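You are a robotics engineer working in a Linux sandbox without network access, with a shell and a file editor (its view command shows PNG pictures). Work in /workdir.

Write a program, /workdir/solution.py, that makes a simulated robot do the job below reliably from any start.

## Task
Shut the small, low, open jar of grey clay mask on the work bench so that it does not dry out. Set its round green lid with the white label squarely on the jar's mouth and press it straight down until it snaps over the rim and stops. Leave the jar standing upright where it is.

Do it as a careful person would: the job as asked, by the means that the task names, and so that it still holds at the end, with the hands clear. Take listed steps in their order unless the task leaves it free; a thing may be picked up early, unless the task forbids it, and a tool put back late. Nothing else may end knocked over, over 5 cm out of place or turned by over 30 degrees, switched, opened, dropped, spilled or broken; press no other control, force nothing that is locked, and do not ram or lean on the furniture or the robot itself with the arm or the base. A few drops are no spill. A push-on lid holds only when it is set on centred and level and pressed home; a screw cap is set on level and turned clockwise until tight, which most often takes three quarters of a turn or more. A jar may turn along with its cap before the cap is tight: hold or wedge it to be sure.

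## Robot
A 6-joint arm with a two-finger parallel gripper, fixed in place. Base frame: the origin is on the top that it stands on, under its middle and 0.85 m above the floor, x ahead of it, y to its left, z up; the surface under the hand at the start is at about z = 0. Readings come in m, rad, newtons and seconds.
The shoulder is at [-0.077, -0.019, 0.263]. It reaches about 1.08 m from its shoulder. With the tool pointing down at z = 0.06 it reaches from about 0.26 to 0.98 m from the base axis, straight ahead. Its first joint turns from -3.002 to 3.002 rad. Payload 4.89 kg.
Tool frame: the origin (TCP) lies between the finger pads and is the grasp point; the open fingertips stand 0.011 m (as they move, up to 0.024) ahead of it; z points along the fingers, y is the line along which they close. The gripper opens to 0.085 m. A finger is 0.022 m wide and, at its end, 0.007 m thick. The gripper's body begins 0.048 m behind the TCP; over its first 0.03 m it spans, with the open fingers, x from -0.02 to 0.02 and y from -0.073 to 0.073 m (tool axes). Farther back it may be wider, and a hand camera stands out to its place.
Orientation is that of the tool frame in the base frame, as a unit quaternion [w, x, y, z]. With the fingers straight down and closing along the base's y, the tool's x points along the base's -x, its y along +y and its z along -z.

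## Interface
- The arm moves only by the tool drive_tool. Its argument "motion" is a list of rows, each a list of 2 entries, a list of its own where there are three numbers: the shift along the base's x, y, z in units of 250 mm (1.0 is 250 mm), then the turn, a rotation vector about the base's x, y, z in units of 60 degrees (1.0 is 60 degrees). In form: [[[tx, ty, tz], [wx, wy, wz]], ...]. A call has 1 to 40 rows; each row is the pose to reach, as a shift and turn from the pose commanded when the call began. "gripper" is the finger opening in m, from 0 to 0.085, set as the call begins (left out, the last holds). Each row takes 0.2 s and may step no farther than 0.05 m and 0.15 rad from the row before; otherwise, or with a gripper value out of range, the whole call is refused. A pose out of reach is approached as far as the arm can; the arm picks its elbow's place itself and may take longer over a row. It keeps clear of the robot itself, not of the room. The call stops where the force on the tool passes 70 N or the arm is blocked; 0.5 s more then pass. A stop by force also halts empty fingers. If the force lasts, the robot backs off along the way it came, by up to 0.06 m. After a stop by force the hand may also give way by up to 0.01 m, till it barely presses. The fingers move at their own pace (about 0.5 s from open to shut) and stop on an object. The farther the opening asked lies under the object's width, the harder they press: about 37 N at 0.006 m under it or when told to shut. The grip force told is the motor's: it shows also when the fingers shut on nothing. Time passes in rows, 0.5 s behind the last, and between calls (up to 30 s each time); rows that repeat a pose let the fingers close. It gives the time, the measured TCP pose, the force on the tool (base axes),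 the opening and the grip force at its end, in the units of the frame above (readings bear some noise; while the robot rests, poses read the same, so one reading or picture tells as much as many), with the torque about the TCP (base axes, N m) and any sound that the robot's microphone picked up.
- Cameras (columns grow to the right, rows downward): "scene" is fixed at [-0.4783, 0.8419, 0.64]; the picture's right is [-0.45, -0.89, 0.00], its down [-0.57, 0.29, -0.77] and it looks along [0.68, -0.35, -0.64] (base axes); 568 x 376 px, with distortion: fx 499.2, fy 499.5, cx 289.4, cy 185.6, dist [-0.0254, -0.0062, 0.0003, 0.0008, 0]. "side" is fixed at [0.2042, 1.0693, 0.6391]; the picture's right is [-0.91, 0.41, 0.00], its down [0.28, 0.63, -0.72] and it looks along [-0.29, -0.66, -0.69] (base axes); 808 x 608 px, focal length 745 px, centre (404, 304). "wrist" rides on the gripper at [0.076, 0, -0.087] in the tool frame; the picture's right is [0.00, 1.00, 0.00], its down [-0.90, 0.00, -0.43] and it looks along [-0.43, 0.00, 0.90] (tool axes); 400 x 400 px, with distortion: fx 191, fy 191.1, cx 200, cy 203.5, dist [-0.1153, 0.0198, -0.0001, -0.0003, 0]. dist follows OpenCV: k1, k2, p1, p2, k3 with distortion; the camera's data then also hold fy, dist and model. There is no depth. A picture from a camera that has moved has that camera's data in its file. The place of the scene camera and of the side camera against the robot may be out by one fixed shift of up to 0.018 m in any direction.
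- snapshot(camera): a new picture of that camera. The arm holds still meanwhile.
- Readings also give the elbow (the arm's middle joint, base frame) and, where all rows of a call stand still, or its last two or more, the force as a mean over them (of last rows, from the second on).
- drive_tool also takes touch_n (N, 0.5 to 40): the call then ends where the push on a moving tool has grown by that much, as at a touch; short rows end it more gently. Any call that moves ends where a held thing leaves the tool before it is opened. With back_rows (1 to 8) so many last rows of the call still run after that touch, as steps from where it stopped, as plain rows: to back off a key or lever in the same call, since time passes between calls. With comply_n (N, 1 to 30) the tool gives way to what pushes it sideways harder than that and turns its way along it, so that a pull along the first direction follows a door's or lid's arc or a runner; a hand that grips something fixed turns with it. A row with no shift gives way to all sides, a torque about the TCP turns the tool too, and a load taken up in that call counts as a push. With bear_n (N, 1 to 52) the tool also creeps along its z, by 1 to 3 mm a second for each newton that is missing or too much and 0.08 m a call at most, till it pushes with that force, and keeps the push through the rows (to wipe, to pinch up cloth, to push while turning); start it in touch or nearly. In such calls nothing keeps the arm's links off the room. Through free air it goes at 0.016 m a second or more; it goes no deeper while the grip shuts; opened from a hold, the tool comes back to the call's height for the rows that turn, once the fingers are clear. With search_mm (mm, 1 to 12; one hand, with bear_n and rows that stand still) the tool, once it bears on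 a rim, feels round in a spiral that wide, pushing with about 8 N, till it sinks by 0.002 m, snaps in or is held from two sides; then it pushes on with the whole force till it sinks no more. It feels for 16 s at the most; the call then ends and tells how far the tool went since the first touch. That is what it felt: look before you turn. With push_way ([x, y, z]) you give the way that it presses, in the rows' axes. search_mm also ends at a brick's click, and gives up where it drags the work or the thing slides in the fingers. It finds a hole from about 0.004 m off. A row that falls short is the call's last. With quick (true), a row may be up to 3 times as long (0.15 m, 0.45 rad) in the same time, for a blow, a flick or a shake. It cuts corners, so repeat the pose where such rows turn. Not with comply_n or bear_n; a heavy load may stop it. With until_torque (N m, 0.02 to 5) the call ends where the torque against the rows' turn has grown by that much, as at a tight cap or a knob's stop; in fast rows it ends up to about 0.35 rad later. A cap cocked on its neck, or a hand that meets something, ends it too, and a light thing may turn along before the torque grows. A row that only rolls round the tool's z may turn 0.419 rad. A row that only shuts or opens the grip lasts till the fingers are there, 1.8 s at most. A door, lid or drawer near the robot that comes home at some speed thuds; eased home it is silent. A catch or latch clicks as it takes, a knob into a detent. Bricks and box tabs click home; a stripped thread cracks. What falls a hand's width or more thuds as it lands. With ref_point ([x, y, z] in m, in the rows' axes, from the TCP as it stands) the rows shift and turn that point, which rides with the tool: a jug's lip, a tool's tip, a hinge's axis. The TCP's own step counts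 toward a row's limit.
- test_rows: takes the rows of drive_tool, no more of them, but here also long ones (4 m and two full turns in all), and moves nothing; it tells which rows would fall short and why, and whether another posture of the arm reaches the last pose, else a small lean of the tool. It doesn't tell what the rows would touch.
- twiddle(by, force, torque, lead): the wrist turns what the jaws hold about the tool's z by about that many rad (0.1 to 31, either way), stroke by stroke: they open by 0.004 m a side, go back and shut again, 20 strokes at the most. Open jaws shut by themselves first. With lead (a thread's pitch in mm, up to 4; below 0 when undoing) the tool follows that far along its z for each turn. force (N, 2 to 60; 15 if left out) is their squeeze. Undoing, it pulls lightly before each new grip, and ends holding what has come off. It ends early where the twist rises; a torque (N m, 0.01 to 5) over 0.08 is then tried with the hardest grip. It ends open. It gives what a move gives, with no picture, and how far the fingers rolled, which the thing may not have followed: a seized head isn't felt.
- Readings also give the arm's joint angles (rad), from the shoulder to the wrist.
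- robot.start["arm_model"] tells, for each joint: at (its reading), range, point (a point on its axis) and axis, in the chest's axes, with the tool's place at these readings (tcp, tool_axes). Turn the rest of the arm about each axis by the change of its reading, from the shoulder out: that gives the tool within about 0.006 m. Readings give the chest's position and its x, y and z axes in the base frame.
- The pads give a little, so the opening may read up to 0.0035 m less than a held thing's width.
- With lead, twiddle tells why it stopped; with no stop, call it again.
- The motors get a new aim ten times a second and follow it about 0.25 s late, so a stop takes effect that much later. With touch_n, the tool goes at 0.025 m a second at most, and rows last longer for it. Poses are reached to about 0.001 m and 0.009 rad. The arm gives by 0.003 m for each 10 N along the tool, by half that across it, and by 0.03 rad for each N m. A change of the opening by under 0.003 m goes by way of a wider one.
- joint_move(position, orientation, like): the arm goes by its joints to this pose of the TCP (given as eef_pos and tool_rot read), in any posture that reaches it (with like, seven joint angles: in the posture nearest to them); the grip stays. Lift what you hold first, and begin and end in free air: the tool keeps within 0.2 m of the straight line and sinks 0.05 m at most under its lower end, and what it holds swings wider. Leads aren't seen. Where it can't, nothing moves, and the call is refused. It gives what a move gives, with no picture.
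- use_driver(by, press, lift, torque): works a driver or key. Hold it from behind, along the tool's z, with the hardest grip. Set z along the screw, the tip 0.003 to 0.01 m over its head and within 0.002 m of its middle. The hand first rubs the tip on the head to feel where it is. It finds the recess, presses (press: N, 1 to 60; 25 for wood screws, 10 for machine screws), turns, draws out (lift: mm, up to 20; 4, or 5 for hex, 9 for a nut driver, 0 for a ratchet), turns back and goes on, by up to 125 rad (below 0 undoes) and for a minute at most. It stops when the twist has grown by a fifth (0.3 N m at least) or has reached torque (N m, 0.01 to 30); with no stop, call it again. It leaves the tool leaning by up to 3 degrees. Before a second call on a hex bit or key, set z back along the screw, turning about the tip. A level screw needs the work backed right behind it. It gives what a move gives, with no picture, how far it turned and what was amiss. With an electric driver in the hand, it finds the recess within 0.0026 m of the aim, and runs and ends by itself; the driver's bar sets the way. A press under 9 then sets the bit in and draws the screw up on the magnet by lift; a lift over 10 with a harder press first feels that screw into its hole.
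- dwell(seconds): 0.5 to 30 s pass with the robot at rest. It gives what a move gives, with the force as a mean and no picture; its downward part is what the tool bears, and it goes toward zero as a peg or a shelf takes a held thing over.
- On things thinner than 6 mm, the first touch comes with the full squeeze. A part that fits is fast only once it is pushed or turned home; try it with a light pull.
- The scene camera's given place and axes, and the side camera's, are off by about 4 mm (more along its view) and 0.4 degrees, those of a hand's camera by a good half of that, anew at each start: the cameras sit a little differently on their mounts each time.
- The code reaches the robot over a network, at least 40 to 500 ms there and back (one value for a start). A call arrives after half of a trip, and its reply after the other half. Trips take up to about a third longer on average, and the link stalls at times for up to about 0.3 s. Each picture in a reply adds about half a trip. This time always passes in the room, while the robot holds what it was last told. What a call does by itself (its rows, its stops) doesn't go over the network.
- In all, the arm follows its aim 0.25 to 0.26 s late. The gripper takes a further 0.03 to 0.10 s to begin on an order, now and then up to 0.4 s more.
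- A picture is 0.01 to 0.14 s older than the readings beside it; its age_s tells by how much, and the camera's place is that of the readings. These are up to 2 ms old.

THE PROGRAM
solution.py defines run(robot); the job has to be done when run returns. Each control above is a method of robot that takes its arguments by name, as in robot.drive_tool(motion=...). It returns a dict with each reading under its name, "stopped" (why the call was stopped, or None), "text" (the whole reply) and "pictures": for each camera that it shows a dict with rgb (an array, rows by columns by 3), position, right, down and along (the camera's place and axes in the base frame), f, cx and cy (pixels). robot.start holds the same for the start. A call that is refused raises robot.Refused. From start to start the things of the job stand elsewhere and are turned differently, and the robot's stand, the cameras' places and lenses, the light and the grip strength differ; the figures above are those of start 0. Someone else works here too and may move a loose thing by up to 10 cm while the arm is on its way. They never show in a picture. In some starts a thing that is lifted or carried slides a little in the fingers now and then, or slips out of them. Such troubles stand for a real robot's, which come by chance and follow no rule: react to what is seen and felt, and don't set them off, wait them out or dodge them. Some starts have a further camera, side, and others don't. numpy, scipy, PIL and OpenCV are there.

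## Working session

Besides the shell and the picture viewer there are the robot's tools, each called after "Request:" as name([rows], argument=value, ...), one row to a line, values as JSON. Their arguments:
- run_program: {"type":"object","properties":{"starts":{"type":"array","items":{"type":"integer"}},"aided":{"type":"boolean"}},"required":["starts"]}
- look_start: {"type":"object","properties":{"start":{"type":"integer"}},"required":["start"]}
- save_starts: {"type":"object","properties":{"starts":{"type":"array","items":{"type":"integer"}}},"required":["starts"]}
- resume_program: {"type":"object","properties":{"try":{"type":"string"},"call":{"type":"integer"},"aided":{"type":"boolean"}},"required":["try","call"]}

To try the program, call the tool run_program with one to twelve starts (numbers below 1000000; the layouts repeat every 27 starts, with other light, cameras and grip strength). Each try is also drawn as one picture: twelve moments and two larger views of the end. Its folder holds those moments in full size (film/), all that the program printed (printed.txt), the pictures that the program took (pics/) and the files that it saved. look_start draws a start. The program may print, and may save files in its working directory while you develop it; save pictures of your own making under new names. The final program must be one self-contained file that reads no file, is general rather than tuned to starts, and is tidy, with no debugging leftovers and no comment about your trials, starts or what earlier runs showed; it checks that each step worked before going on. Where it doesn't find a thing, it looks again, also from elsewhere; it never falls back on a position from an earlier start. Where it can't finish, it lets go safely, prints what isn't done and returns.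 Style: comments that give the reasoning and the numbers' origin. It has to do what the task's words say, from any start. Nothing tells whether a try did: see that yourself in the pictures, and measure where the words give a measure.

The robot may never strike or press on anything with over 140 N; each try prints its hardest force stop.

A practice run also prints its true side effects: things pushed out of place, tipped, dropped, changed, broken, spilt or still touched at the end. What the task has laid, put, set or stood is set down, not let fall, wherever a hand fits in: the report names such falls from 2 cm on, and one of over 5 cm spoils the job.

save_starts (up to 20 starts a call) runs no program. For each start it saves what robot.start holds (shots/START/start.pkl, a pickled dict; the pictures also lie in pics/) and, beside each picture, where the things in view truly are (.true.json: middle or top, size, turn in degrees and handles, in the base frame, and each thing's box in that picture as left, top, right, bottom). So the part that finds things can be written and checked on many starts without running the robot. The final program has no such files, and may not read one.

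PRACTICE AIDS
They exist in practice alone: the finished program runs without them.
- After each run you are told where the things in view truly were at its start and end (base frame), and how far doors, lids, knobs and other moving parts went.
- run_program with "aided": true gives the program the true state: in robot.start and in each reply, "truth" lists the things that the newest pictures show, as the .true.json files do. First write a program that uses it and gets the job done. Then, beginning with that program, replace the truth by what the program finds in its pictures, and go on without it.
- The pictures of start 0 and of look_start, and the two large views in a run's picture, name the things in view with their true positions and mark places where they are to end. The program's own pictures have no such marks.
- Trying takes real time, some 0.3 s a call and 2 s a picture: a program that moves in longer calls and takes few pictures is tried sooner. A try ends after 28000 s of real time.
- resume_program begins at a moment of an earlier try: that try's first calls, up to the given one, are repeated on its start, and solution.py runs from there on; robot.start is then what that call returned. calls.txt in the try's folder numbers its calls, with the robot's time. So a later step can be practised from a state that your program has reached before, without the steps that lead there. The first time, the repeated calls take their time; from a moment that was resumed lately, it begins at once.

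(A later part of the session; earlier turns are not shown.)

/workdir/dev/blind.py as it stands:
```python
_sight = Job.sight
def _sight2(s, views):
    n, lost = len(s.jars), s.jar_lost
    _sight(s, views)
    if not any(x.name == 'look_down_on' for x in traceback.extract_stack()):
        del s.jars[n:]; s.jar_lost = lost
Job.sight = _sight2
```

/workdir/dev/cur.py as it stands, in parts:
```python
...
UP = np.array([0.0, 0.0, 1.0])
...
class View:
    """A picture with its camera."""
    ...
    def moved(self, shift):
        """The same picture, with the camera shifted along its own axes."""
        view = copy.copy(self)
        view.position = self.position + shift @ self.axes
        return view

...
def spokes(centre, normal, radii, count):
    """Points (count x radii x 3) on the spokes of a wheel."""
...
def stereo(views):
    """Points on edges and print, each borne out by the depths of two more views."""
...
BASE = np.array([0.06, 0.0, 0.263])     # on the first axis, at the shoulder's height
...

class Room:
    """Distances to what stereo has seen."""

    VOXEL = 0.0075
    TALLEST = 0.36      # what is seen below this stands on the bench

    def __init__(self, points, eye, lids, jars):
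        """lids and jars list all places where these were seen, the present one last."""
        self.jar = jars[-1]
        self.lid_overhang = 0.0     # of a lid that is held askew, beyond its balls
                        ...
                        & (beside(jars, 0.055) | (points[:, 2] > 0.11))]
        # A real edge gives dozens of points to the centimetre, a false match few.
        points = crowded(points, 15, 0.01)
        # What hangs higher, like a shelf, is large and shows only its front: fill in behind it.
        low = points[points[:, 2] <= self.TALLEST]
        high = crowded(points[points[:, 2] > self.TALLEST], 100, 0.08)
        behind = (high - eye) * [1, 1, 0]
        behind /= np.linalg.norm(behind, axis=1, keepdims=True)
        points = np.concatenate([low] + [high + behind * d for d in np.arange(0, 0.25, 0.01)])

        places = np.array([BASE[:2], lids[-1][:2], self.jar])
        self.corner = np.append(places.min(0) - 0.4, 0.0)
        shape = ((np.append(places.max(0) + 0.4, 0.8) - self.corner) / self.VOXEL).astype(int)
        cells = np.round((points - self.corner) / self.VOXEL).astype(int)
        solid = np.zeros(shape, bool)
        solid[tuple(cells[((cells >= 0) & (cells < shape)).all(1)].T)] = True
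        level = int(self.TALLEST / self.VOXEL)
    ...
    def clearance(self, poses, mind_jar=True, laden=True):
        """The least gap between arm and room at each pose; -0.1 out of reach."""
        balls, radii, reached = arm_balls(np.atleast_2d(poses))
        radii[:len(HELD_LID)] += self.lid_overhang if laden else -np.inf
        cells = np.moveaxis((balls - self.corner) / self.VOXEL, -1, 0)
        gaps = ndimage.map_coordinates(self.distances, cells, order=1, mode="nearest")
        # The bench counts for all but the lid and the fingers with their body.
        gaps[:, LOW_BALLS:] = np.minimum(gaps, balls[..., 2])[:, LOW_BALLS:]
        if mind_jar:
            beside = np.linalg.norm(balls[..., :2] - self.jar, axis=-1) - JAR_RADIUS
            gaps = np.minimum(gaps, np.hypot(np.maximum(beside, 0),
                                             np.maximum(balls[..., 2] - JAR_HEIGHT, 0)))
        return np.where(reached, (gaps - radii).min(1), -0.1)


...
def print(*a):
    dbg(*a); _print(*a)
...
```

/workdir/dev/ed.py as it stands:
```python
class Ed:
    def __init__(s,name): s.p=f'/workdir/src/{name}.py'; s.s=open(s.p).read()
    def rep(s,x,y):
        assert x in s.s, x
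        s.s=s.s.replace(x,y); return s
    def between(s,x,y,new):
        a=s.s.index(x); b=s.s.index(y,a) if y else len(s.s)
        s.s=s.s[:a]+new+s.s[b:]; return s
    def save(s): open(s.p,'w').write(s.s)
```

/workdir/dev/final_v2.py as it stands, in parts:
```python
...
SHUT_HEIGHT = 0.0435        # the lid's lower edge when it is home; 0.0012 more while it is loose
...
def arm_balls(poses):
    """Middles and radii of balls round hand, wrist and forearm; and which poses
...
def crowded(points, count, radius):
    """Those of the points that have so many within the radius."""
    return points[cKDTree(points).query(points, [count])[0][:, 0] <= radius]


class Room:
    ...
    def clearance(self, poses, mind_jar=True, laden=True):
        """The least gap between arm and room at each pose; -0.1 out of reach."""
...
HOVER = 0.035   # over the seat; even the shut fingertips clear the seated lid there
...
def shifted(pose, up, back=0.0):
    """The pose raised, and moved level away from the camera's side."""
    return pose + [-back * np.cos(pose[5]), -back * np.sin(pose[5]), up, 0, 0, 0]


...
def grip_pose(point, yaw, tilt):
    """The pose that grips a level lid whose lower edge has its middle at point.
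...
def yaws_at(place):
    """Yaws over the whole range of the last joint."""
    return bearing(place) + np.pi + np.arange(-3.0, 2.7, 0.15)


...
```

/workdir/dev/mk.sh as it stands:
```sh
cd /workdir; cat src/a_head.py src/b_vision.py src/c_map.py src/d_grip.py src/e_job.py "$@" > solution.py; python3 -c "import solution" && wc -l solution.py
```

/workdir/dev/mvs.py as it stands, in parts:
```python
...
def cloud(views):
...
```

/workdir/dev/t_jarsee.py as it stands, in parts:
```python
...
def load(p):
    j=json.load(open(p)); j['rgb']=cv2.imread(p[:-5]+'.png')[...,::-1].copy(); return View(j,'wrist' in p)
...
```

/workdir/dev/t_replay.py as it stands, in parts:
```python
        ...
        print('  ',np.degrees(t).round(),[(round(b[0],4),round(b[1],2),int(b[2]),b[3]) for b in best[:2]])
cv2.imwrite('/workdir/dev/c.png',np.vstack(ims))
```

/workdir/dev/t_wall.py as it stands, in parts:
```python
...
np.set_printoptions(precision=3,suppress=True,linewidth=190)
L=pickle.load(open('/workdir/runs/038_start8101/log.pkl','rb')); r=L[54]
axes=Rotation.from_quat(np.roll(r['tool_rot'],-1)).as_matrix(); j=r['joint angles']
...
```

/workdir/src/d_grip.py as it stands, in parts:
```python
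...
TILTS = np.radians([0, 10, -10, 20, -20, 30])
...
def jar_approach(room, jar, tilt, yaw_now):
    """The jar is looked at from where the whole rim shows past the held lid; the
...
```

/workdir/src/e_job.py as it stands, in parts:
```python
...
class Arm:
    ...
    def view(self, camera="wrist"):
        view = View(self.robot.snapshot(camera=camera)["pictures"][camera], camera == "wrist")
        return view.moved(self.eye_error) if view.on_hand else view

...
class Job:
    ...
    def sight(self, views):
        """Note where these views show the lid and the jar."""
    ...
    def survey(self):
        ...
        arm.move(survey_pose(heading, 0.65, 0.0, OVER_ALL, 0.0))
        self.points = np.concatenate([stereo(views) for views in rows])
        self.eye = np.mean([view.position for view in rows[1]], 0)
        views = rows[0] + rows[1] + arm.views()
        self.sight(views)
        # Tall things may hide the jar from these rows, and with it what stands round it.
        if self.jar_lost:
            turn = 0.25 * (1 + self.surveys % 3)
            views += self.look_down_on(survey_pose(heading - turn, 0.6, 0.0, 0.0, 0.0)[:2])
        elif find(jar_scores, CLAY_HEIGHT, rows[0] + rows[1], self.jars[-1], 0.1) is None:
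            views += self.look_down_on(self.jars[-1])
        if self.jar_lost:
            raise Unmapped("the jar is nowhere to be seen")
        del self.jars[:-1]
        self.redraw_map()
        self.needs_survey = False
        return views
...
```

```bash
cd /workdir && python3 - <<'E'
import sys; sys.path.insert(0,'dev')
from ed import Ed
c=Ed('c_map')
c.rep('''class Room:
''','''def find_wall(points, eye):
    """The level way to the wall behind the bench, and the wall's place along that way.

    Of a plain wall stereo sees only the foot: a line of points over 1 m long, which
    no row of loose things is. Without such a line the wall is infinitely far.
    """
    cells = 0.02 * np.unique(np.round((points - eye)[:, :2] / 0.02), axis=0)
    ways = spokes(np.zeros(3), UP, np.ones(1), 360)[:, 0, :2]
    steps = np.arange(0.2, 1.2, 0.01)
    # A strip 0.01 wide takes in one cell for each 0.04 of its length.
    lengths = [0.04 * np.histogram(cells @ way, steps)[0] for way in ways]
    lengths = ndimage.gaussian_filter1d(lengths, 1.5)
    k, step = np.unravel_index(lengths.argmax(), lengths.shape)
    return ways[k], eye[:2] @ ways[k] + steps[step] if lengths[k, step] > 1.0 else np.inf


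class Room:
''')
c.rep('''        points = np.concatenate([low] + [high + behind''','''        self.to_wall, self.wall = find_wall(low, eye)
        points = np.concatenate([low] + [high + behind''')
c.rep('''        # The bench counts for all''','''        gaps = np.minimum(gaps, self.wall - balls[..., :2] @ self.to_wall)
        # The bench counts for all''')
c.save()
E
cat > dev/t_wall3.py <<'E'
import sys,pickle,time,glob
exec(''.join(open(f'/workdir/src/{f}.py').read() for f in('a_head','b_vision','c_map','d_grip','e_job')))
def dbg(*a): pass
np.set_printoptions(precision=3,suppress=True,linewidth=190)
out=[]
for f in sorted(glob.glob('/workdir/runs/*/cloud.pkl'))[::-1]:
    n=int(f.split('start')[-1].split('/')[0])%27
    if int(f.split('/')[-2][:3])<20: continue
    P,eye,lids,jars=pickle.load(open(f,'rb')); P=P.astype(float); lids=[l for l in lids if l[2]==0][:1]
    room=Room(P,eye,lids,jars)
    w=room.wall
    out.append((w-BASE[:2]@room.to_wall))
    if n in (1,9,10):
        a=np.array([jar_approach(room,jars[-1],t,np.pi)[0] for t in TILTS]); room.wall=np.inf
        b=np.array([jar_approach(room,jars[-1],t,np.pi)[0] for t in TILTS])
        print(n,f.split('/')[-2],room.to_wall,round(w,3),a*1000,b*1000,flush=True)
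print(len(out),np.sort(out).round(2))
E
python3 dev/t_wall3.py
cat > solution.py <<'E'
def run(robot):
    S=[[0,0,0],[0,0,0]]
    for g in (0.0,0.066,0.062,0.058,0.054,0.045,0.0,0.062,0.058):
        r=robot.drive_tool(motion=[S]*5,gripper=g)
        print(g,r['opening'],r['finger_force'])
E
```

```text
10 038_start8110 [ 1.    -0.017] 0.58 [10.137 10.613 10.664  9.067  5.932  9.967] [10.137 10.613 10.664  9.067  5.932  9.967]
9 038_start8109 [ 0.999 -0.052] 0.563 [20.629 22.681 26.002 22.636 26.351 25.764] [20.629 22.681 26.002 22.636 26.351 25.764]
1 038_start8101 [ 0.999 -0.035] 0.56 [11.921 17.018  6.185 17.31  15.257 18.134] [11.921 17.018  6.185 22.841 15.257 22.778]
10 037_start8110 [ 1.    -0.017] 0.58 [12.195 14.277  8.472 12.53   9.184 13.552] [12.195 14.277  8.472 12.53   9.184 13.552]
10 037_start7003 [ 0.999 -0.035] 0.572 [15.583 15.233  9.769  7.274 12.223  7.43 ] [15.583 15.233  9.769  7.274 12.223  7.43 ]
10 037_start6004 [ 0.999 -0.035] 0.571 [-inf -inf -inf -inf -inf -inf] [-inf -inf -inf -inf -inf -inf]
10 037_start3007 [ 1.    -0.017] 0.569 [12.821 13.265 14.152 11.295  7.002 12.434] [12.821 13.265 14.152 11.295  7.002 12.434]
10 036_start8110 [ 1.    -0.017] 0.581 [16.395 15.422 13.656 13.229  8.83  14.646] [16.395 15.422 13.656 13.229  8.83  14.646]
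10 034_start7003 [ 0.999 -0.035] 0.581 [10.434 13.659 11.668 12.615 14.867 12.784] [10.434 13.659 11.668 12.615 14.867 12.784]
9 034_start6030 [ 0.999 -0.035] 0.566 [19.407 22.221 24.506 21.016 26.098 25.611] [19.407 22.221 24.506 21.016 26.098 25.611]
10 033_start7003 [ 0.999 -0.035] 0.57 [19.595 19.504 14.863 17.692 19.038 18.94 ] [19.595 19.504 14.863 17.692 19.038 18.94 ]
9 033_start6030 [ 0.999 -0.035] 0.566 [19.517 25.188 26.159 22.033 26.367 25.624] [19.517 25.188 26.159 22.033 26.367 25.624]
1 033_start5023 [ 0.999 -0.052] 0.557 [13.513 13.393  4.23    -inf 12.988   -inf] [13.513 13.393  4.23  18.893 12.988 24.103]
10 032_start7003 [ 0.999 -0.035] 0.57 [17.348 19.435 14.629 17.353 18.467 18.608] [17.348 19.435 14.629 17.353 18.467 18.608]
10 031_start7003 [ 0.999 -0.035] 0.57 [18.124 19.598 13.023 18.219 16.38  19.477] [18.124 19.598 13.023 18.219 16.38  19.477]
9 031_start6030 [ 0.999 -0.035] 0.566 [19.578 21.997 26.108 21.08  25.999 25.607] [19.578 21.997 26.108 21.08  25.999 25.607]
9 031_start6003 [ 0.999 -0.035] 0.572 [19.095 18.21  25.34  15.316 25.899 25.653] [19.095 18.21  25.34  15.316 25.899 25.653]
9 026_start6030 [ 0.999 -0.052] 0.556 [19.477 21.792 24.53  20.846 26.204 25.222] [19.477 21.792 24.53  20.846 26.204 25.222]
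10 026_start6004 [ 0.999 -0.035] 0.571 [16.718 14.798 13.428 14.886 11.132 15.947] [16.718 14.798 13.428 14.886 11.132 15.947]
10 022_start3007 [ 1.    -0.017] 0.579 [15.122 13.373 11.406 11.394  9.128 12.537] [15.122 13.373 11.406 11.394  9.128 12.537]
9 022_start3006 [ 0.999 -0.052] 0.56 [19.464 20.884 22.366 21.596 25.846 25.582] [19.464 20.884 22.366 21.596 25.846 25.582]
10 022_start2008 [ 0.999 -0.035] 0.569 [11.054  8.562 13.254  8.039   -inf  9.29 ] [11.054  8.562 13.254  8.039   -inf  9.29 ]
10 021_start2008 [ 0.999 -0.035] 0.574 [15.532  7.721 13.064  8.103 12.473  8.172] [15.532  7.721 13.064  8.103 12.473  8.172]
9 021_start2007 [ 0.999 -0.035] 0.574 [19.243 25.17  24.488 25.166 26.45  25.886] [19.243 25.17  24.488 25.166 26.45  25.886]
64 [0.49 0.49 0.49 0.5  0.5  0.5  0.5  0.5  0.5  0.5  0.5  0.5  0.5  0.5  0.5  0.5  0.5  0.5  0.5  0.5  0.5  0.5  0.5  0.5  0.5  0.5  0.5  0.51 0.51 0.51 0.51 0.51 0.51 0.51 0.51 0.51 0.51
 0.51 0.51 0.51 0.51 0.51 0.51 0.51 0.51 0.51 0.51 0.51 0.51 0.51 0.51 0.51 0.51 0.51 0.52 0.52 0.52 0.52 0.52 0.59 0.59 0.6  0.6  0.62]
```

Request:
resume_program(try="038_start8110", call=55)

```text
start 8110: the program ran to its end; ended at 126 s after 9 calls; force stops 0; side effects: cream jar/cap is still touched; picture: runs/039_start8110/film.png
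truly, at the start (base frame, m): clay mask jar middle [0.379, 0.522, 0.025], turned 78.0 degrees; lid middle [0.02, 0.77, 0.005], turned -90.0 degrees; spray nozzle middle [0.24, 0.702, 0.27], turned to 90.0 degrees (shut 0.0, open 90.0)
truly, at the end (base frame, m): clay mask jar middle [0.379, 0.522, 0.025], turned 78.0 degrees; lid middle [0.02, 0.77, 0.005], turned -90.0 degrees; spray bottle middle [0.24, 0.75, 0.119], turned -90.0 degrees; middle bench drawer middle [0.071, 0.58, -0.138], slid to 0.0 (shut 0.0, open 0.34); scouring sponge middle [0.21, 0.95, 0.015]; trigger middle [0.24, 0.717, 0.238], turned to -0.0 degrees (shut 0.0, open 19.0); spray head middle [0.24, 0.75, 0.149], turned -90.0 degrees; spray nozzle middle [0.24, 0.702, 0.27], turned to 90.0 degrees (shut 0.0, open 90.0); open refill pouch middle [0.25, 0.52, 0.126], turned 82.0 degrees; left bench drawer middle [0.071, 1.107, -0.138], slid to 0.0 (shut 0.0, open 0.34); funnel middle [0.4, 0.87, 0.063], turned -90.0 degrees
truly, parts that move: spray nozzle turns from 0 (shut) to 90 (open) degrees: 90 at the start, 90 to 90 on the way, 90 at the end; trigger turns from 0 (shut) to 19 (open) degrees: -0 at the start, -0 to -0 on the way, -0 at the end; middle bench drawer slides from 0 (shut) to 340 (open) mm: 0 at the start, 0 to 0 on the way, 0 at the end; left bench drawer slides from 0 (shut) to 340 (open) mm: 0 at the start, 0 to 0 on the way, 0 at the end
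0.0 0.0702 34.5
0.066 0.0702 16.6
0.062 0.0702 37.2
0.058 0.0702 37.2
0.054 0.0702 38.0
0.045 0.0702 37.4
0.0 0.0702 37.9
0.062 0.0702 37.2
0.058 0.0702 37.7
```

```bash
cd /workdir && cp dev/final_v2.py solution.py; cat > dev/t_zoom.py <<'E'
import sys,pickle,time,glob
exec(''.join(open(f'/workdir/src/{f}.py').read() for f in('a_head','b_vision','c_map','d_grip','e_job')))
def dbg(*a): pass
np.set_printoptions(precision=3,suppress=True,linewidth=190)
ims=[]
for d in sys.argv[1:]:
    P,eye,lids,jars=pickle.load(open(d+'/cloud.pkl','rb')); P=P.astype(float); lids=[l for l in lids if l[2]==0][:1]
    room=Room(P,eye,lids,jars); jar=jars[-1]; print(d,np.array(jars))
    for t in TILTS[:3]:
        best=[]
        for yaw in yaws_at(jar):
            low=grip_pose(np.append(jar,SHUT_HEIGHT),yaw,t)
            way=np.linspace(low,shifted(low,HOVER),5)
            g=room.clearance(way,mind_jar=False); k=g.argmin()
            balls,radii,_=arm_balls(way[k:k+1]); cells=((balls[0]-room.corner)/room.VOXEL).T
            gg=ndimage.map_coordinates(room.distances,cells,order=1,mode='nearest')-radii
            best.append((float(g.min()),float(yaw),int(gg.argmin()),balls[0][gg.argmin()]))
        best.sort(key=lambda b:-b[0])
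        print('  ',np.degrees(t).round(),[(round(b[0],4),round(b[1],2),b[2],b[3]) for b in best[:2]])
    Q=P[(P[:,2]>0.018)&(P[:,2]<0.36)&((cKDTree(np.array(jars)).query(P[:,:2])[0]>0.055)|(P[:,2]>0.11))]; Q=crowded(Q,15,0.01); Q=Q[np.argsort(Q[:,2])]
    S=1500; im=np.zeros((600,600,3),np.uint8); c=np.array([0.379,0.522])
    px=lambda p:np.c_[(p[:,0]-c[0])*S+300,300-(p[:,1]-c[1])*S].astype(int)
    X=px(Q); m=((X>=0)&(X<600)).all(1); col=cv2.applyColorMap(np.clip(Q[:,2]/0.28*255,0,255).astype(np.uint8)[:,None],cv2.COLORMAP_TURBO)[:,0]
    im[X[m,1],X[m,0]]=col[m]
    cv2.circle(im,(300,300),int(0.032*S),(255,255,255)); cv2.circle(im,tuple(map(int,px(np.array([[0.47,0.47]]))[0])),int(0.038*S),(255,255,255)); cv2.putText(im,d[5:],(5,20),0,0.6,(255,255,255))
    ims.append(im)
while len(ims)%3: ims.append(ims[0]*0)
cv2.imwrite('/workdir/dev/c.png',np.vstack([np.hstack(ims[k:k+3]) for k in range(0,len(ims),3)]))
E
python3 dev/t_zoom.py runs/026_start6004 runs/036_start8110 runs/022_start3007 runs/037_start6004 runs/038_start8110 runs/037_start3007
```

```text
runs/026_start6004 [[0.385 0.5  ]
 [0.386 0.501]
 [0.38  0.522]
 [0.38  0.522]]
   0.0 [(0.0288, 6.11, 24, array([0.457, 0.508, 0.16 ])), (0.0287, 5.81, 24, array([0.449, 0.486, 0.16 ]))]
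   10.0 [(0.0241, 2.21, 13, array([0.429, 0.544, 0.122])), (0.023, 5.06, 32, array([0.281, 0.463, 0.311]))]
   -10.0 [(0.0233, 1.91, 32, array([0.281, 0.463, 0.311])), (0.0186, 2.06, 32, array([0.276, 0.46 , 0.308]))]
runs/036_start8110 [[0.384 0.523]
 [0.386 0.523]
 [0.379 0.523]]
   0.0 [(0.0203, 2.36, 0, array([0.385, 0.5  , 0.048])), (0.02, 5.51, 24, array([0.435, 0.468, 0.16 ]))]
   10.0 [(0.0208, 2.36, 16, array([0.392, 0.51 , 0.16 ])), (0.0195, 2.21, 15, array([0.406, 0.527, 0.13 ]))]
   -10.0 [(0.0173, 2.06, 1, array([0.4  , 0.509, 0.053])), (0.0172, 1.91, 1, array([0.397, 0.506, 0.053]))]
runs/022_start3007 [[0.377 0.53 ]
 [0.378 0.539]
 [0.379 0.521]
 [0.379 0.522]]
   0.0 [(0.0189, 2.36, 0, array([0.385, 0.499, 0.048])), (0.0188, 5.51, 3, array([0.385, 0.499, 0.048]))]
   10.0 [(0.0151, 5.21, 2, array([0.4  , 0.509, 0.053])), (0.0146, 4.91, 2, array([0.395, 0.503, 0.053]))]
   -10.0 [(0.0151, 2.06, 1, array([0.4  , 0.509, 0.053])), (0.0146, 1.76, 1, array([0.395, 0.503, 0.053]))]
runs/037_start6004 [[0.382 0.522]
 [0.38  0.522]]
   0.0 [(0.0054, 5.51, 2, array([0.403, 0.517, 0.048])), (0.0053, 2.36, 1, array([0.403, 0.516, 0.048]))]
   10.0 [(0.005, 2.51, 16, array([0.394, 0.511, 0.16 ])), (0.0046, 2.36, 16, array([0.393, 0.509, 0.16 ]))]
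   -10.0 [(0.005, 5.66, 16, array([0.395, 0.512, 0.16 ])), (0.0046, 5.51, 16, array([0.393, 0.509, 0.16 ]))]
runs/038_start8110 [[0.378 0.524]
 [0.38  0.522]
 [0.379 0.522]]
   0.0 [(0.0169, 5.66, 2, array([0.402, 0.52 , 0.048])), (0.0167, 2.51, 1, array([0.402, 0.52 , 0.048]))]
   10.0 [(0.0166, 2.36, 16, array([0.391, 0.509, 0.16 ])), (0.0165, 2.51, 16, array([0.393, 0.511, 0.16 ]))]
   -10.0 [(0.0138, 5.51, 24, array([0.447, 0.456, 0.146])), (0.0127, 5.96, 24, array([0.469, 0.492, 0.146]))]
runs/037_start3007 [[0.381 0.522]
 [0.379 0.522]]
   0.0 [(0.0188, 2.36, 0, array([0.385, 0.499, 0.048])), (0.0187, 5.51, 3, array([0.385, 0.499, 0.048]))]
   10.0 [(0.0207, 2.36, 0, array([0.384, 0.501, 0.046])), (0.0193, 2.21, 1, array([0.4  , 0.515, 0.046]))]
   -10.0 [(0.0185, 5.51, 24, array([0.447, 0.456, 0.146])), (0.0161, 5.66, 24, array([0.456, 0.467, 0.146]))]
```

View /workdir/dev/c.png

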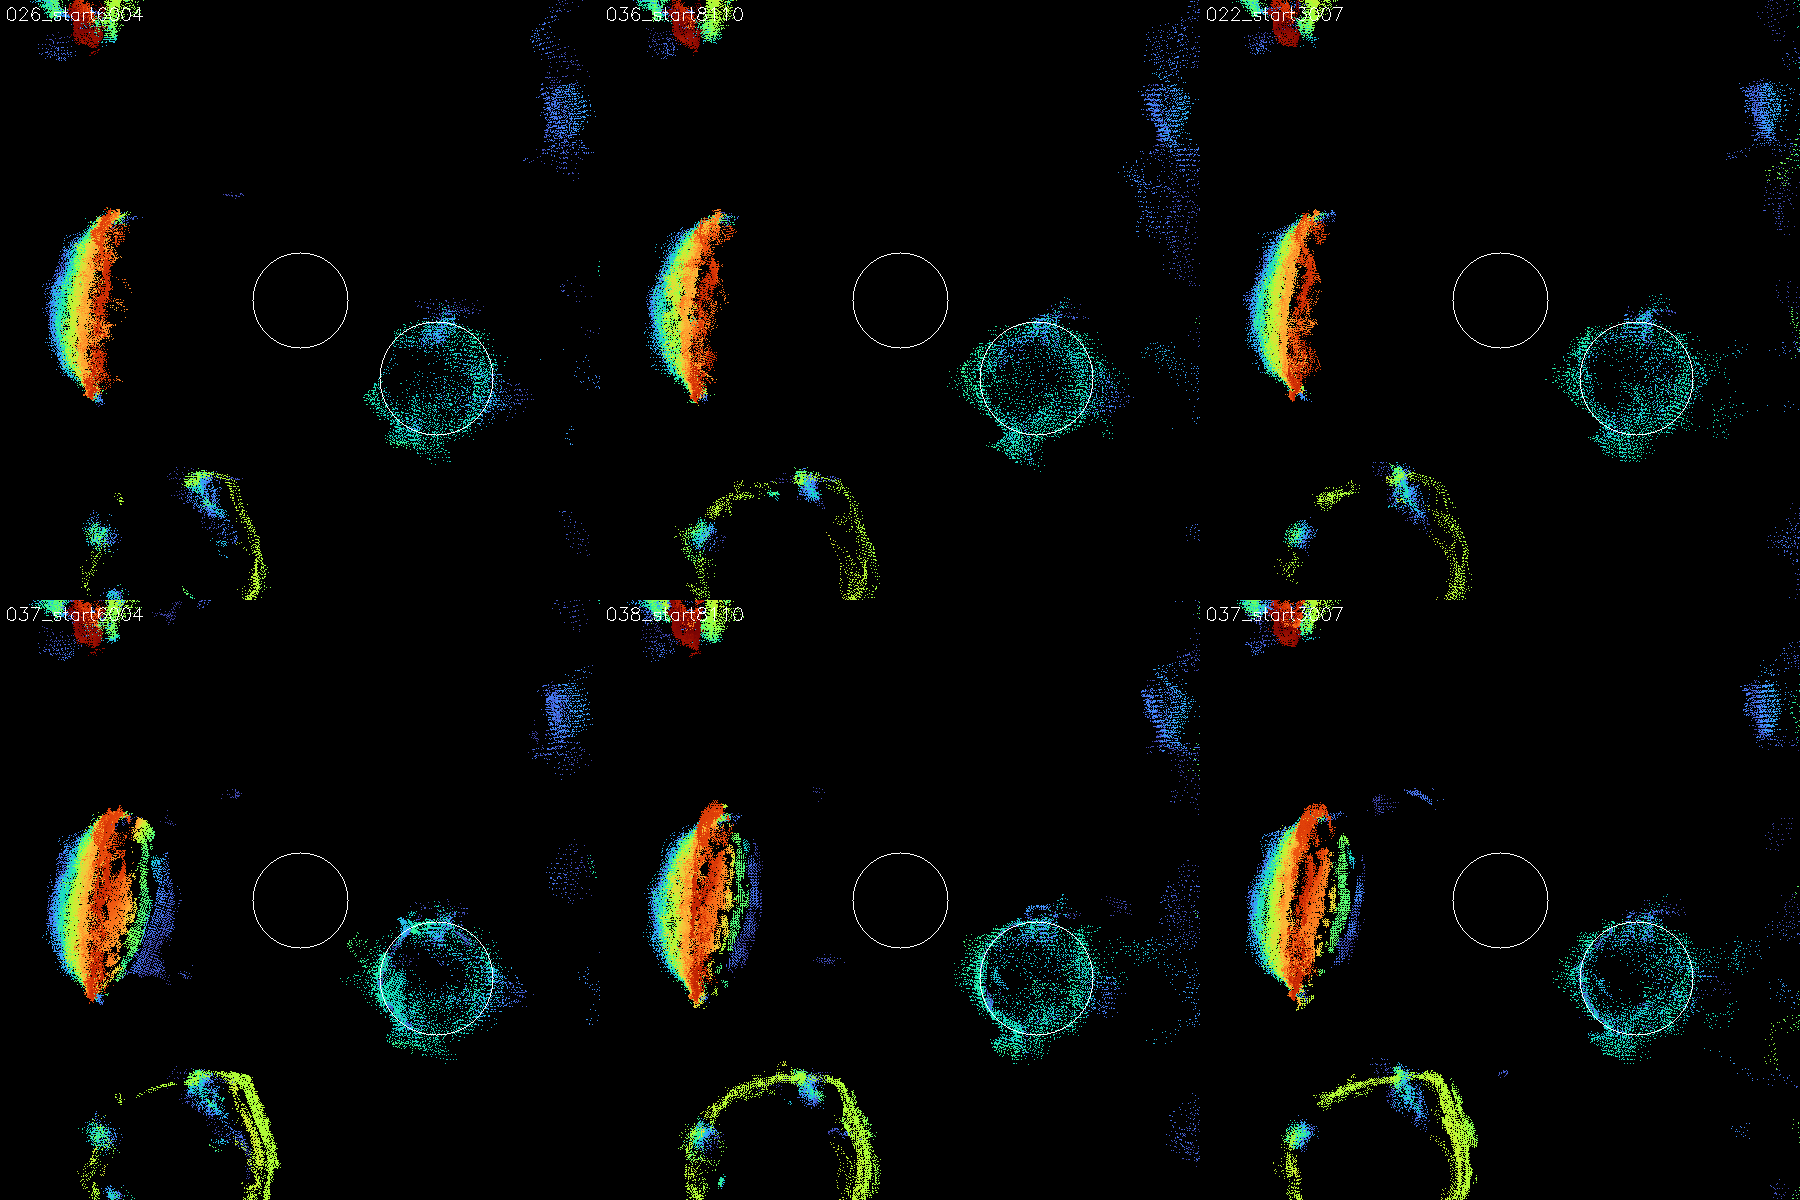

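```bash
cd /workdir && cat > dev/t_zoom2.py <<'E'
import sys,pickle,time,glob
exec(''.join(open(f'/workdir/src/{f}.py').read() for f in('a_head','b_vision','c_map','d_grip','e_job')))
def dbg(*a): pass
ims=[]
for d in sys.argv[1:]:
    L=pickle.load(open(d+'/log.pkl','rb'))
    R=[r for r in L[1:] if r.get('call')=='snapshot' and 'look_down_on' in r['stack']][:5]
    vs=[View(r['pictures']['wrist'],True).moved(r['state'][0]) for r in R]
    P=stereo(vs)
    Q=P[(P[:,2]>0.018)&(P[:,2]<0.36)]; Q=crowded(Q,15,0.01); Q=Q[np.argsort(Q[:,2])]
    S=1500; im=np.zeros((600,600,3),np.uint8); c=np.array([0.379,0.522])
    px=lambda p:np.c_[(p[:,0]-c[0])*S+300,300-(p[:,1]-c[1])*S].astype(int)
    X=px(Q); m=((X>=0)&(X<600)).all(1); col=cv2.applyColorMap(np.clip(Q[:,2]/0.28*255,0,255).astype(np.uint8)[:,None],cv2.COLORMAP_TURBO)[:,0]
    im[X[m,1],X[m,0]]=col[m]
    cv2.circle(im,(300,300),int(0.08*S),(90,90,90)); cv2.circle(im,tuple(map(int,px(np.array([[0.47,0.47]]))[0])),int(0.042*S),(90,90,90)); cv2.putText(im,d[5:],(5,20),0,0.6,(255,255,255))
    ims.append(im)
ims.append(cv2.resize(vs[0].rgb.astype(np.uint8)[...,::-1],(600,600)))
while len(ims)%3: ims.append(ims[0]*0)
cv2.imwrite('/workdir/dev/c.png',np.vstack([np.hstack(ims[k:k+3]) for k in range(0,len(ims),3)]))
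E
python3 dev/t_zoom2.py runs/037_start6004 runs/038_start8110 runs/037_start3007 runs/037_start7003 runs/037_start8110
```

```text
(no output)
```

View /workdir/dev/c.png

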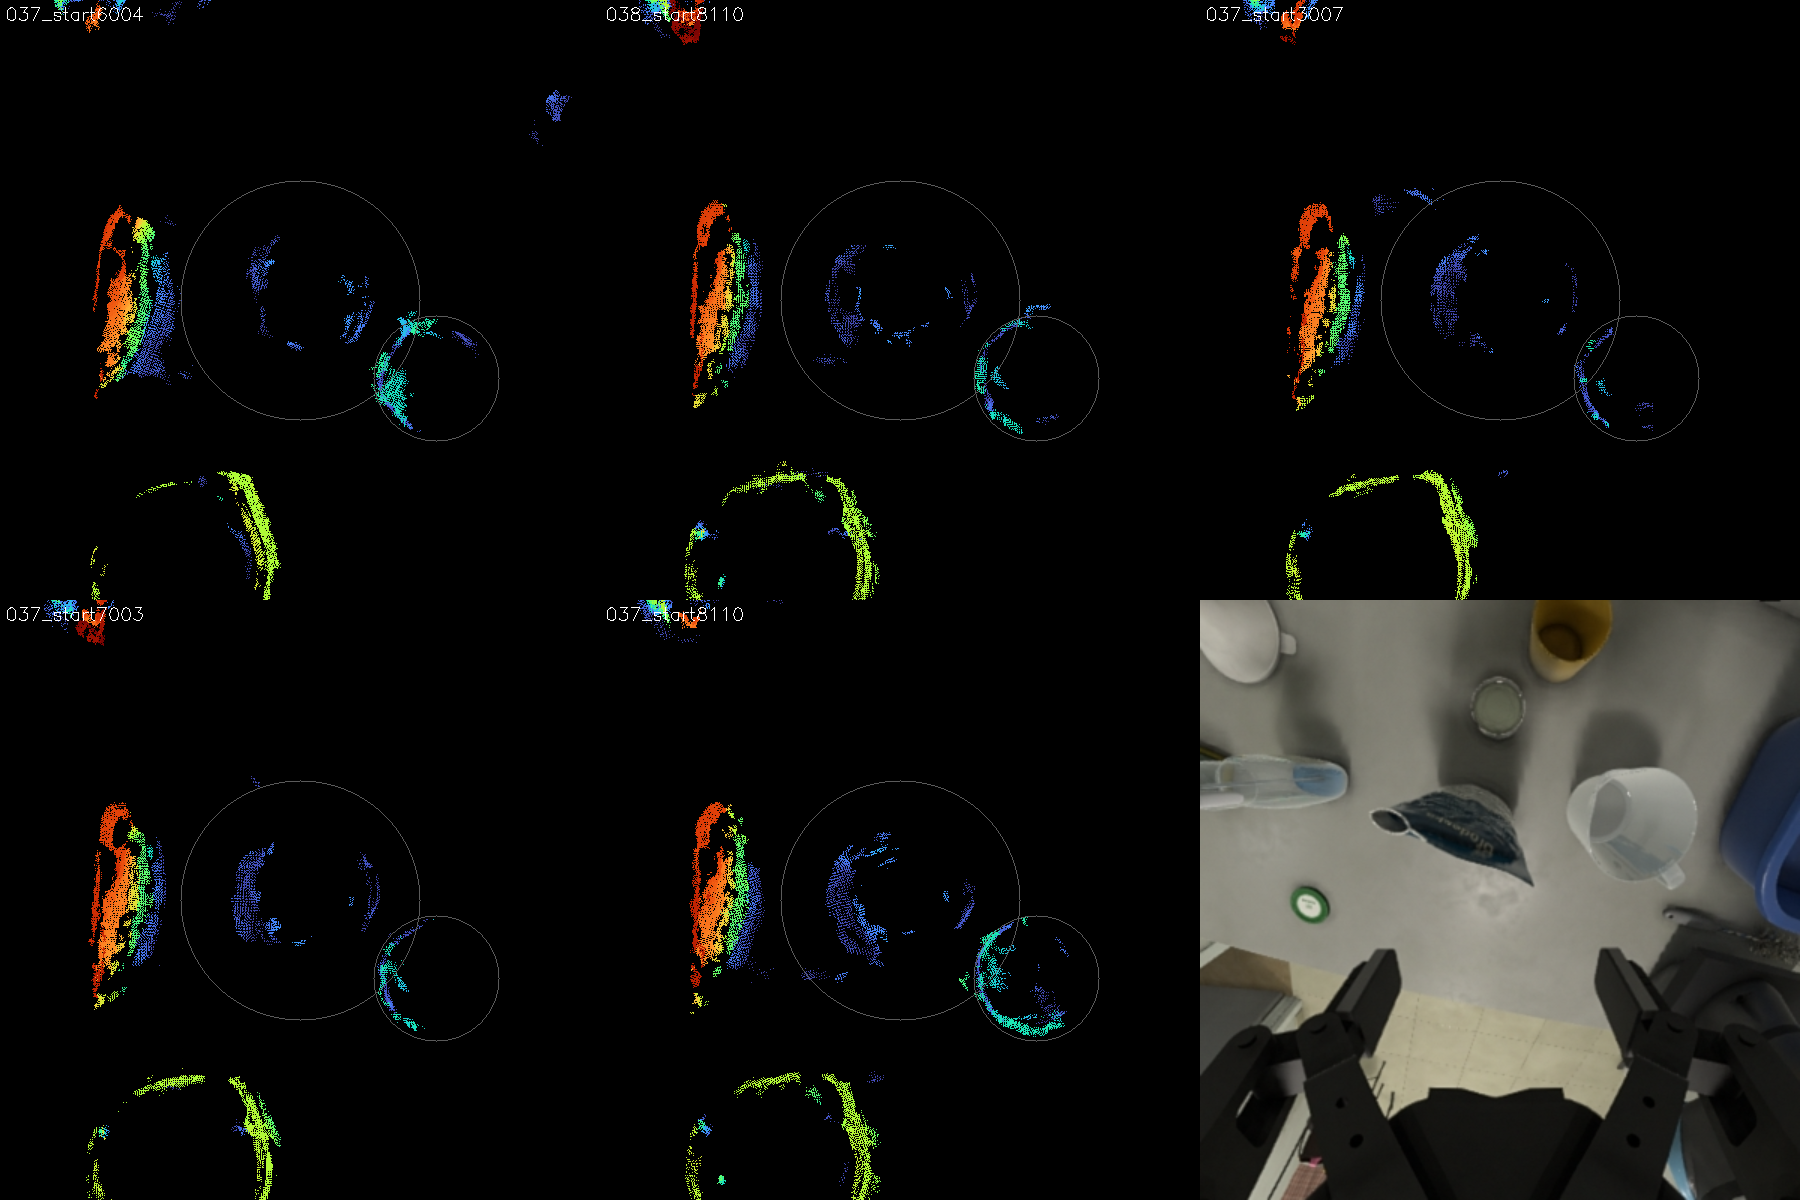

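```bash
cd /workdir && python3 - <<'E'
import sys; sys.path.insert(0,'dev')
from ed import Ed
e=Ed('e_job')
e.rep('''        if views:
            self.points = np.concatenate([self.points, stereo(views)])
            self.sight(views)
''','''        self.sight(views)
        if views and not self.jar_lost:
            # From afar, a neighbour's points scatter by 0.025: by the jar, only the new ones count.
            away = np.linalg.norm(self.points[:, :2] - self.jars[-1], axis=1) > 0.06
            kept = self.points[away | (self.points[:, 2] > 0.2)]
            self.points = np.concatenate([kept, stereo(views)])
''')
e.save()
E
sh dev/mk.sh dev/footer.py dev/blind.py
```

```text
1492 solution.py
```

Request:
run_program(starts=[8101,8109,6004,8107,8104,8112], aided=true)

```text
start 8101: the program ran to its end; ended at 153 s after 83 calls; force stops 0; side effects: none; picture: runs/040_start8101/film.png
truly, at the start (base frame, m): clay mask jar middle [0.339, 0.807, 0.025], turned -21.0 degrees; open refill pouch middle [0.25, 0.62, 0.126], turned 82.0 degrees; measuring jug middle [0.29, 0.43, 0.073], turned -120.0 degrees; spray nozzle middle [0.24, 0.802, 0.27], turned to 90.0 degrees (shut 0.0, open 90.0); trigger middle [0.24, 0.816, 0.238], turned to -0.0 degrees (shut 0.0, open 19.0); spray head middle [0.24, 0.849, 0.149], turned -90.0 degrees; plastic tumbler middle [0.47, 0.57, 0.046], turned -90.0 degrees; bottle brush middle [0.175, 0.1, 0.032], turned -88.0 degrees; spray bottle middle [0.24, 0.85, 0.119], turned -90.0 degrees
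truly, at the end (base frame, m): clay mask jar middle [0.339, 0.808, 0.025], turned -22.0 degrees; lid middle [0.339, 0.808, 0.048], turned -87.0 degrees; spray bottle middle [0.24, 0.85, 0.119], turned -90.0 degrees; trigger middle [0.24, 0.816, 0.238], turned to -0.0 degrees (shut 0.0, open 19.0); spray head middle [0.24, 0.849, 0.149], turned -90.0 degrees; vial cap middle [0.519, 0.75, 0.054], turned -90.0 degrees; open refill pouch middle [0.25, 0.62, 0.126], turned 82.0 degrees; funnel middle [0.4, 0.97, 0.063], turned -90.0 degrees; oil vial middle [0.519, 0.75, 0.029], turned -90.0 degrees; plastic tumbler middle [0.47, 0.57, 0.046], turned -90.0 degrees; scouring sponge middle [0.21, 1.05, 0.015]; soap dish middle [0.53, 1.07, 0.012], turned -90.0 degrees; measuring jug middle [0.29, 0.43, 0.073], turned -120.0 degrees; bar of soap middle [0.36, 1.21, 0.015], turned -75.0 degrees
truly, parts that move: spray nozzle turns from 0 (shut) to 90 (open) degrees: 90 at the start, 90 to 90 on the way, 90 at the end; trigger turns from 0 (shut) to 19 (open) degrees: -0 at the start, -0 to -0 on the way, -0 at the end; shower gel bottle flip lid turns from 0 (shut) to 150 (open) degrees: -0 at the start, -0 to -0 on the way, -0 at the end; soap dispenser pump slides from 0 (shut) to 13 (open) mm: -0 at the start, -0 to -0 on the way, -0 at the end
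The jar is shut.

start 8109: the program ran to its end; ended at 140 s after 85 calls; force stops 0; side effects: none; picture: runs/040_start8109/film.png
truly, at the start (base frame, m): clay mask jar middle [0.371, 0.641, 0.025], turned -134.0 degrees; measuring jug middle [0.29, 0.33, 0.073], turned -120.0 degrees; washing up bowl middle [0.4, 0.0, 0.075], turned -90.0 degrees; open refill pouch middle [0.25, 0.52, 0.126], turned 82.0 degrees; bottle brush middle [0.175, 0.0, 0.032], turned -88.0 degrees; plastic tumbler middle [0.47, 0.47, 0.046], turned -90.0 degrees
truly, at the end (base frame, m): clay mask jar middle [0.372, 0.642, 0.025], turned -134.0 degrees; lid middle [0.372, 0.642, 0.048], turned -101.0 degrees; spray bottle middle [0.24, 0.75, 0.119], turned -90.0 degrees; open refill pouch middle [0.25, 0.52, 0.126], turned 82.0 degrees; vial cap middle [0.555, 0.65, 0.054], turned -90.0 degrees; oil vial middle [0.555, 0.65, 0.029], turned -90.0 degrees; trigger middle [0.24, 0.716, 0.238], turned to -0.0 degrees (shut 0.0, open 19.0); plastic tumbler middle [0.47, 0.47, 0.046], turned -90.0 degrees; spray nozzle middle [0.24, 0.702, 0.27], turned to 90.0 degrees (shut 0.0, open 90.0); spray head middle [0.24, 0.749, 0.149], turned -90.0 degrees; funnel middle [0.4, 0.87, 0.063], turned -90.0 degrees; measuring jug middle [0.29, 0.33, 0.073], turned -120.0 degrees; scouring sponge middle [0.21, 0.95, 0.015]; soap dish middle [0.53, 0.97, 0.012], turned -90.0 degrees
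truly, parts that move: spray nozzle turns from 0 (shut) to 90 (open) degrees: 90 at the start, 90 to 90 on the way, 90 at the end; trigger turns from 0 (shut) to 19 (open) degrees: -0 at the start, -0 to -0 on the way, -0 at the end; shower gel bottle flip lid turns from 0 (shut) to 150 (open) degrees: -0 at the start, -0 to -0 on the way, -0 at the end; junior shampoo bottle flip lid turns from 0 (shut) to 150 (open) degrees: -0 at the start, -0 to -0 on the way, -0 at the end; soap dispenser pump slides from 0 (shut) to 13 (open) mm: -0 at the start, -0 to -0 on the way, -0 at the end
The jar is shut.

start 6004: the program ran to its end; ended at 143 s after 88 calls; force stops 0; side effects: none; picture: runs/040_start6004/film.png
truly, at the start (base frame, m): clay mask jar middle [0.379, 0.522, 0.025], turned 78.0 degrees; spray nozzle middle [0.24, 0.702, 0.27], turned to 90.0 degrees (shut 0.0, open 90.0); trigger middle [0.24, 0.716, 0.238], turned to -0.0 degrees (shut 0.0, open 19.0); spray head middle [0.24, 0.749, 0.149], turned -90.0 degrees; open refill pouch middle [0.25, 0.52, 0.126], turned 82.0 degrees; spray bottle middle [0.24, 0.75, 0.119], turned -90.0 degrees; measuring jug middle [0.29, 0.33, 0.073], turned -120.0 degrees; lid middle [0.02, 0.77, 0.005], turned -90.0 degrees
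truly, at the end (base frame, m): clay mask jar middle [0.381, 0.522, 0.025], turned 79.0 degrees; lid middle [0.381, 0.522, 0.048], turned -91.0 degrees; plastic tumbler middle [0.47, 0.47, 0.046], turned -90.0 degrees; open refill pouch middle [0.25, 0.52, 0.126], turned 82.0 degrees; measuring jug middle [0.29, 0.33, 0.073], turned -120.0 degrees; vial cap middle [0.557, 0.65, 0.054], turned -90.0 degrees; oil vial middle [0.557, 0.65, 0.029], turned -90.0 degrees; spray bottle middle [0.24, 0.75, 0.119], turned -90.0 degrees; trigger middle [0.24, 0.716, 0.238], turned to -0.0 degrees (shut 0.0, open 19.0); spray nozzle middle [0.24, 0.702, 0.27], turned to 90.0 degrees (shut 0.0, open 90.0); spray head middle [0.24, 0.749, 0.149], turned -90.0 degrees; funnel middle [0.4, 0.87, 0.063], turned -90.0 degrees
truly, parts that move: spray nozzle turns from 0 (shut) to 90 (open) degrees: 90 at the start, 90 to 90 on the way, 90 at the end; trigger turns from 0 (shut) to 19 (open) degrees: -0 at the start, -0 to -0 on the way, -0 at the end; shower gel bottle flip lid turns from 0 (shut) to 150 (open) degrees: -0 at the start, -0 to -0 on the way, -0 at the end; junior shampoo bottle flip lid turns from 0 (shut) to 150 (open) degrees: -0 at the start, -0 to -0 on the way, -0 at the end
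The jar is shut.

start 8107: the program ran to its end; ended at 127 s after 82 calls; force stops 0; side effects: none; picture: runs/040_start8107/film.png
truly, at the start (base frame, m): clay mask jar middle [0.752, 0.051, 0.025], turned -52.0 degrees; lid middle [0.62, -0.02, 0.005], turned 180.0 degrees; spray nozzle middle [0.552, -0.24, 0.27], turned to 90.0 degrees (shut 0.0, open 90.0); trigger middle [0.566, -0.24, 0.238], turned to -0.0 degrees (shut 0.0, open 19.0); spray head middle [0.599, -0.24, 0.149], turned 180.0 degrees; spray bottle middle [0.6, -0.24, 0.119], turned 180.0 degrees; open refill pouch middle [0.37, -0.25, 0.126], turned -8.0 degrees; middle bench drawer middle [0.43, -0.072, -0.138], slid to 0.0 (shut 0.0, open 0.34)
truly, at the end (base frame, m): clay mask jar middle [0.755, 0.051, 0.025], turned -51.0 degrees; lid middle [0.755, 0.051, 0.048], turned -176.0 degrees; spray head middle [0.599, -0.24, 0.149], turned 180.0 degrees; scouring sponge middle [0.8, -0.21, 0.015]; trigger middle [0.566, -0.24, 0.238], turned to -0.0 degrees (shut 0.0, open 19.0); spray nozzle middle [0.552, -0.24, 0.27], turned to 90.0 degrees (shut 0.0, open 90.0); spray bottle middle [0.6, -0.24, 0.119], turned 180.0 degrees; left bench drawer middle [0.957, -0.072, -0.138], slid to 0.0 (shut 0.0, open 0.34)
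truly, parts that move: spray nozzle turns from 0 (shut) to 90 (open) degrees: 90 at the start, 90 to 90 on the way, 90 at the end; trigger turns from 0 (shut) to 19 (open) degrees: -0 at the start, -0 to -0 on the way, -0 at the end; middle bench drawer slides from 0 (shut) to 340 (open) mm: 0 at the start, 0 to 0 on the way, 0 at the end; shower gel bottle flip lid turns from 0 (shut) to 150 (open) degrees: -0 at the start, -0 to -0 on the way, -0 at the end; junior shampoo bottle flip lid turns from 0 (shut) to 150 (open) degrees: -0 at the start, -0 to -0 on the way, -0 at the end; left bench drawer slides from 0 (shut) to 340 (open) mm: 0 at the start, 0 to 0 on the way, 0 at the end
The jar is shut.

start 8104: the program ran to its end; ended at 136 s after 82 calls; force stops 0; side effects: none; picture: runs/040_start8104/film.png
truly, at the start (base frame, m): clay mask jar middle [-0.009, 0.555, 0.025], turned -155.0 degrees; open refill pouch middle [0.25, 0.62, 0.126], turned 82.0 degrees; spray nozzle middle [0.24, 0.802, 0.27], turned to 90.0 degrees (shut 0.0, open 90.0); lid middle [0.02, 0.87, 0.005], turned -90.0 degrees; trigger middle [0.24, 0.816, 0.238], turned to -0.0 degrees (shut 0.0, open 19.0)
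truly, at the end (base frame, m): clay mask jar middle [-0.01, 0.557, 0.025], turned -155.0 degrees; lid middle [-0.01, 0.557, 0.048], turned -94.0 degrees; open refill pouch middle [0.25, 0.62, 0.126], turned 82.0 degrees; spray nozzle middle [0.24, 0.802, 0.27], turned to 90.0 degrees (shut 0.0, open 90.0); measuring jug middle [0.29, 0.43, 0.073], turned -120.0 degrees; spray head middle [0.24, 0.849, 0.149], turned -90.0 degrees; spray bottle middle [0.24, 0.85, 0.119], turned -90.0 degrees
truly, parts that move: spray nozzle turns from 0 (shut) to 90 (open) degrees: 90 at the start, 90 to 90 on the way, 90 at the end; trigger turns from 0 (shut) to 19 (open) degrees: -0 at the start, -0 to -0 on the way, -0 at the end; shower gel bottle flip lid turns from 0 (shut) to 150 (open) degrees: -0 at the start, -0 to -0 on the way, -0 at the end
The jar is shut.

start 8112: the program ran to its end; ended at 168 s after 105 calls; force stops 0; side effects: none; picture: runs/040_start8112/film.png
truly, at the start (base frame, m): clay mask jar middle [0.159, 0.637, 0.025], turned -111.0 degrees; measuring jug middle [0.29, 0.43, 0.073], turned -120.0 degrees; washing up bowl middle [0.4, 0.1, 0.075], turned -90.0 degrees; bottle brush middle [0.175, 0.1, 0.032], turned -88.0 degrees; open refill pouch middle [0.25, 0.62, 0.126], turned 82.0 degrees; plastic tumbler middle [0.47, 0.57, 0.046], turned -90.0 degrees
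truly, at the end (base frame, m): clay mask jar middle [0.159, 0.639, 0.025], turned -112.0 degrees; lid middle [0.159, 0.639, 0.048], turned -87.0 degrees; open refill pouch middle [0.25, 0.62, 0.126], turned 82.0 degrees; spray nozzle middle [0.24, 0.802, 0.27], turned to 90.0 degrees (shut 0.0, open 90.0); trigger middle [0.24, 0.816, 0.238], turned to -0.0 degrees (shut 0.0, open 19.0); spray head middle [0.24, 0.849, 0.149], turned -90.0 degrees; spray bottle middle [0.24, 0.85, 0.119], turned -90.0 degrees; measuring jug middle [0.29, 0.43, 0.073], turned -120.0 degrees; middle bench drawer middle [0.072, 0.68, -0.138], slid to 0.0 (shut 0.0, open 0.34); vial cap middle [0.42, 0.689, 0.054], turned -90.0 degrees
truly, parts that move: spray nozzle turns from 0 (shut) to 90 (open) degrees: 90 at the start, 90 to 90 on the way, 90 at the end; trigger turns from 0 (shut) to 19 (open) degrees: -0 at the start, -0 to -0 on the way, -0 at the end; shower gel bottle flip lid turns from 0 (shut) to 150 (open) degrees: -0 at the start, -0 to -0 on the way, -0 at the end; middle bench drawer slides from 0 (shut) to 340 (open) mm: 0 at the start, 0 to 0 on the way, 0 at the end
The jar is shut.
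```

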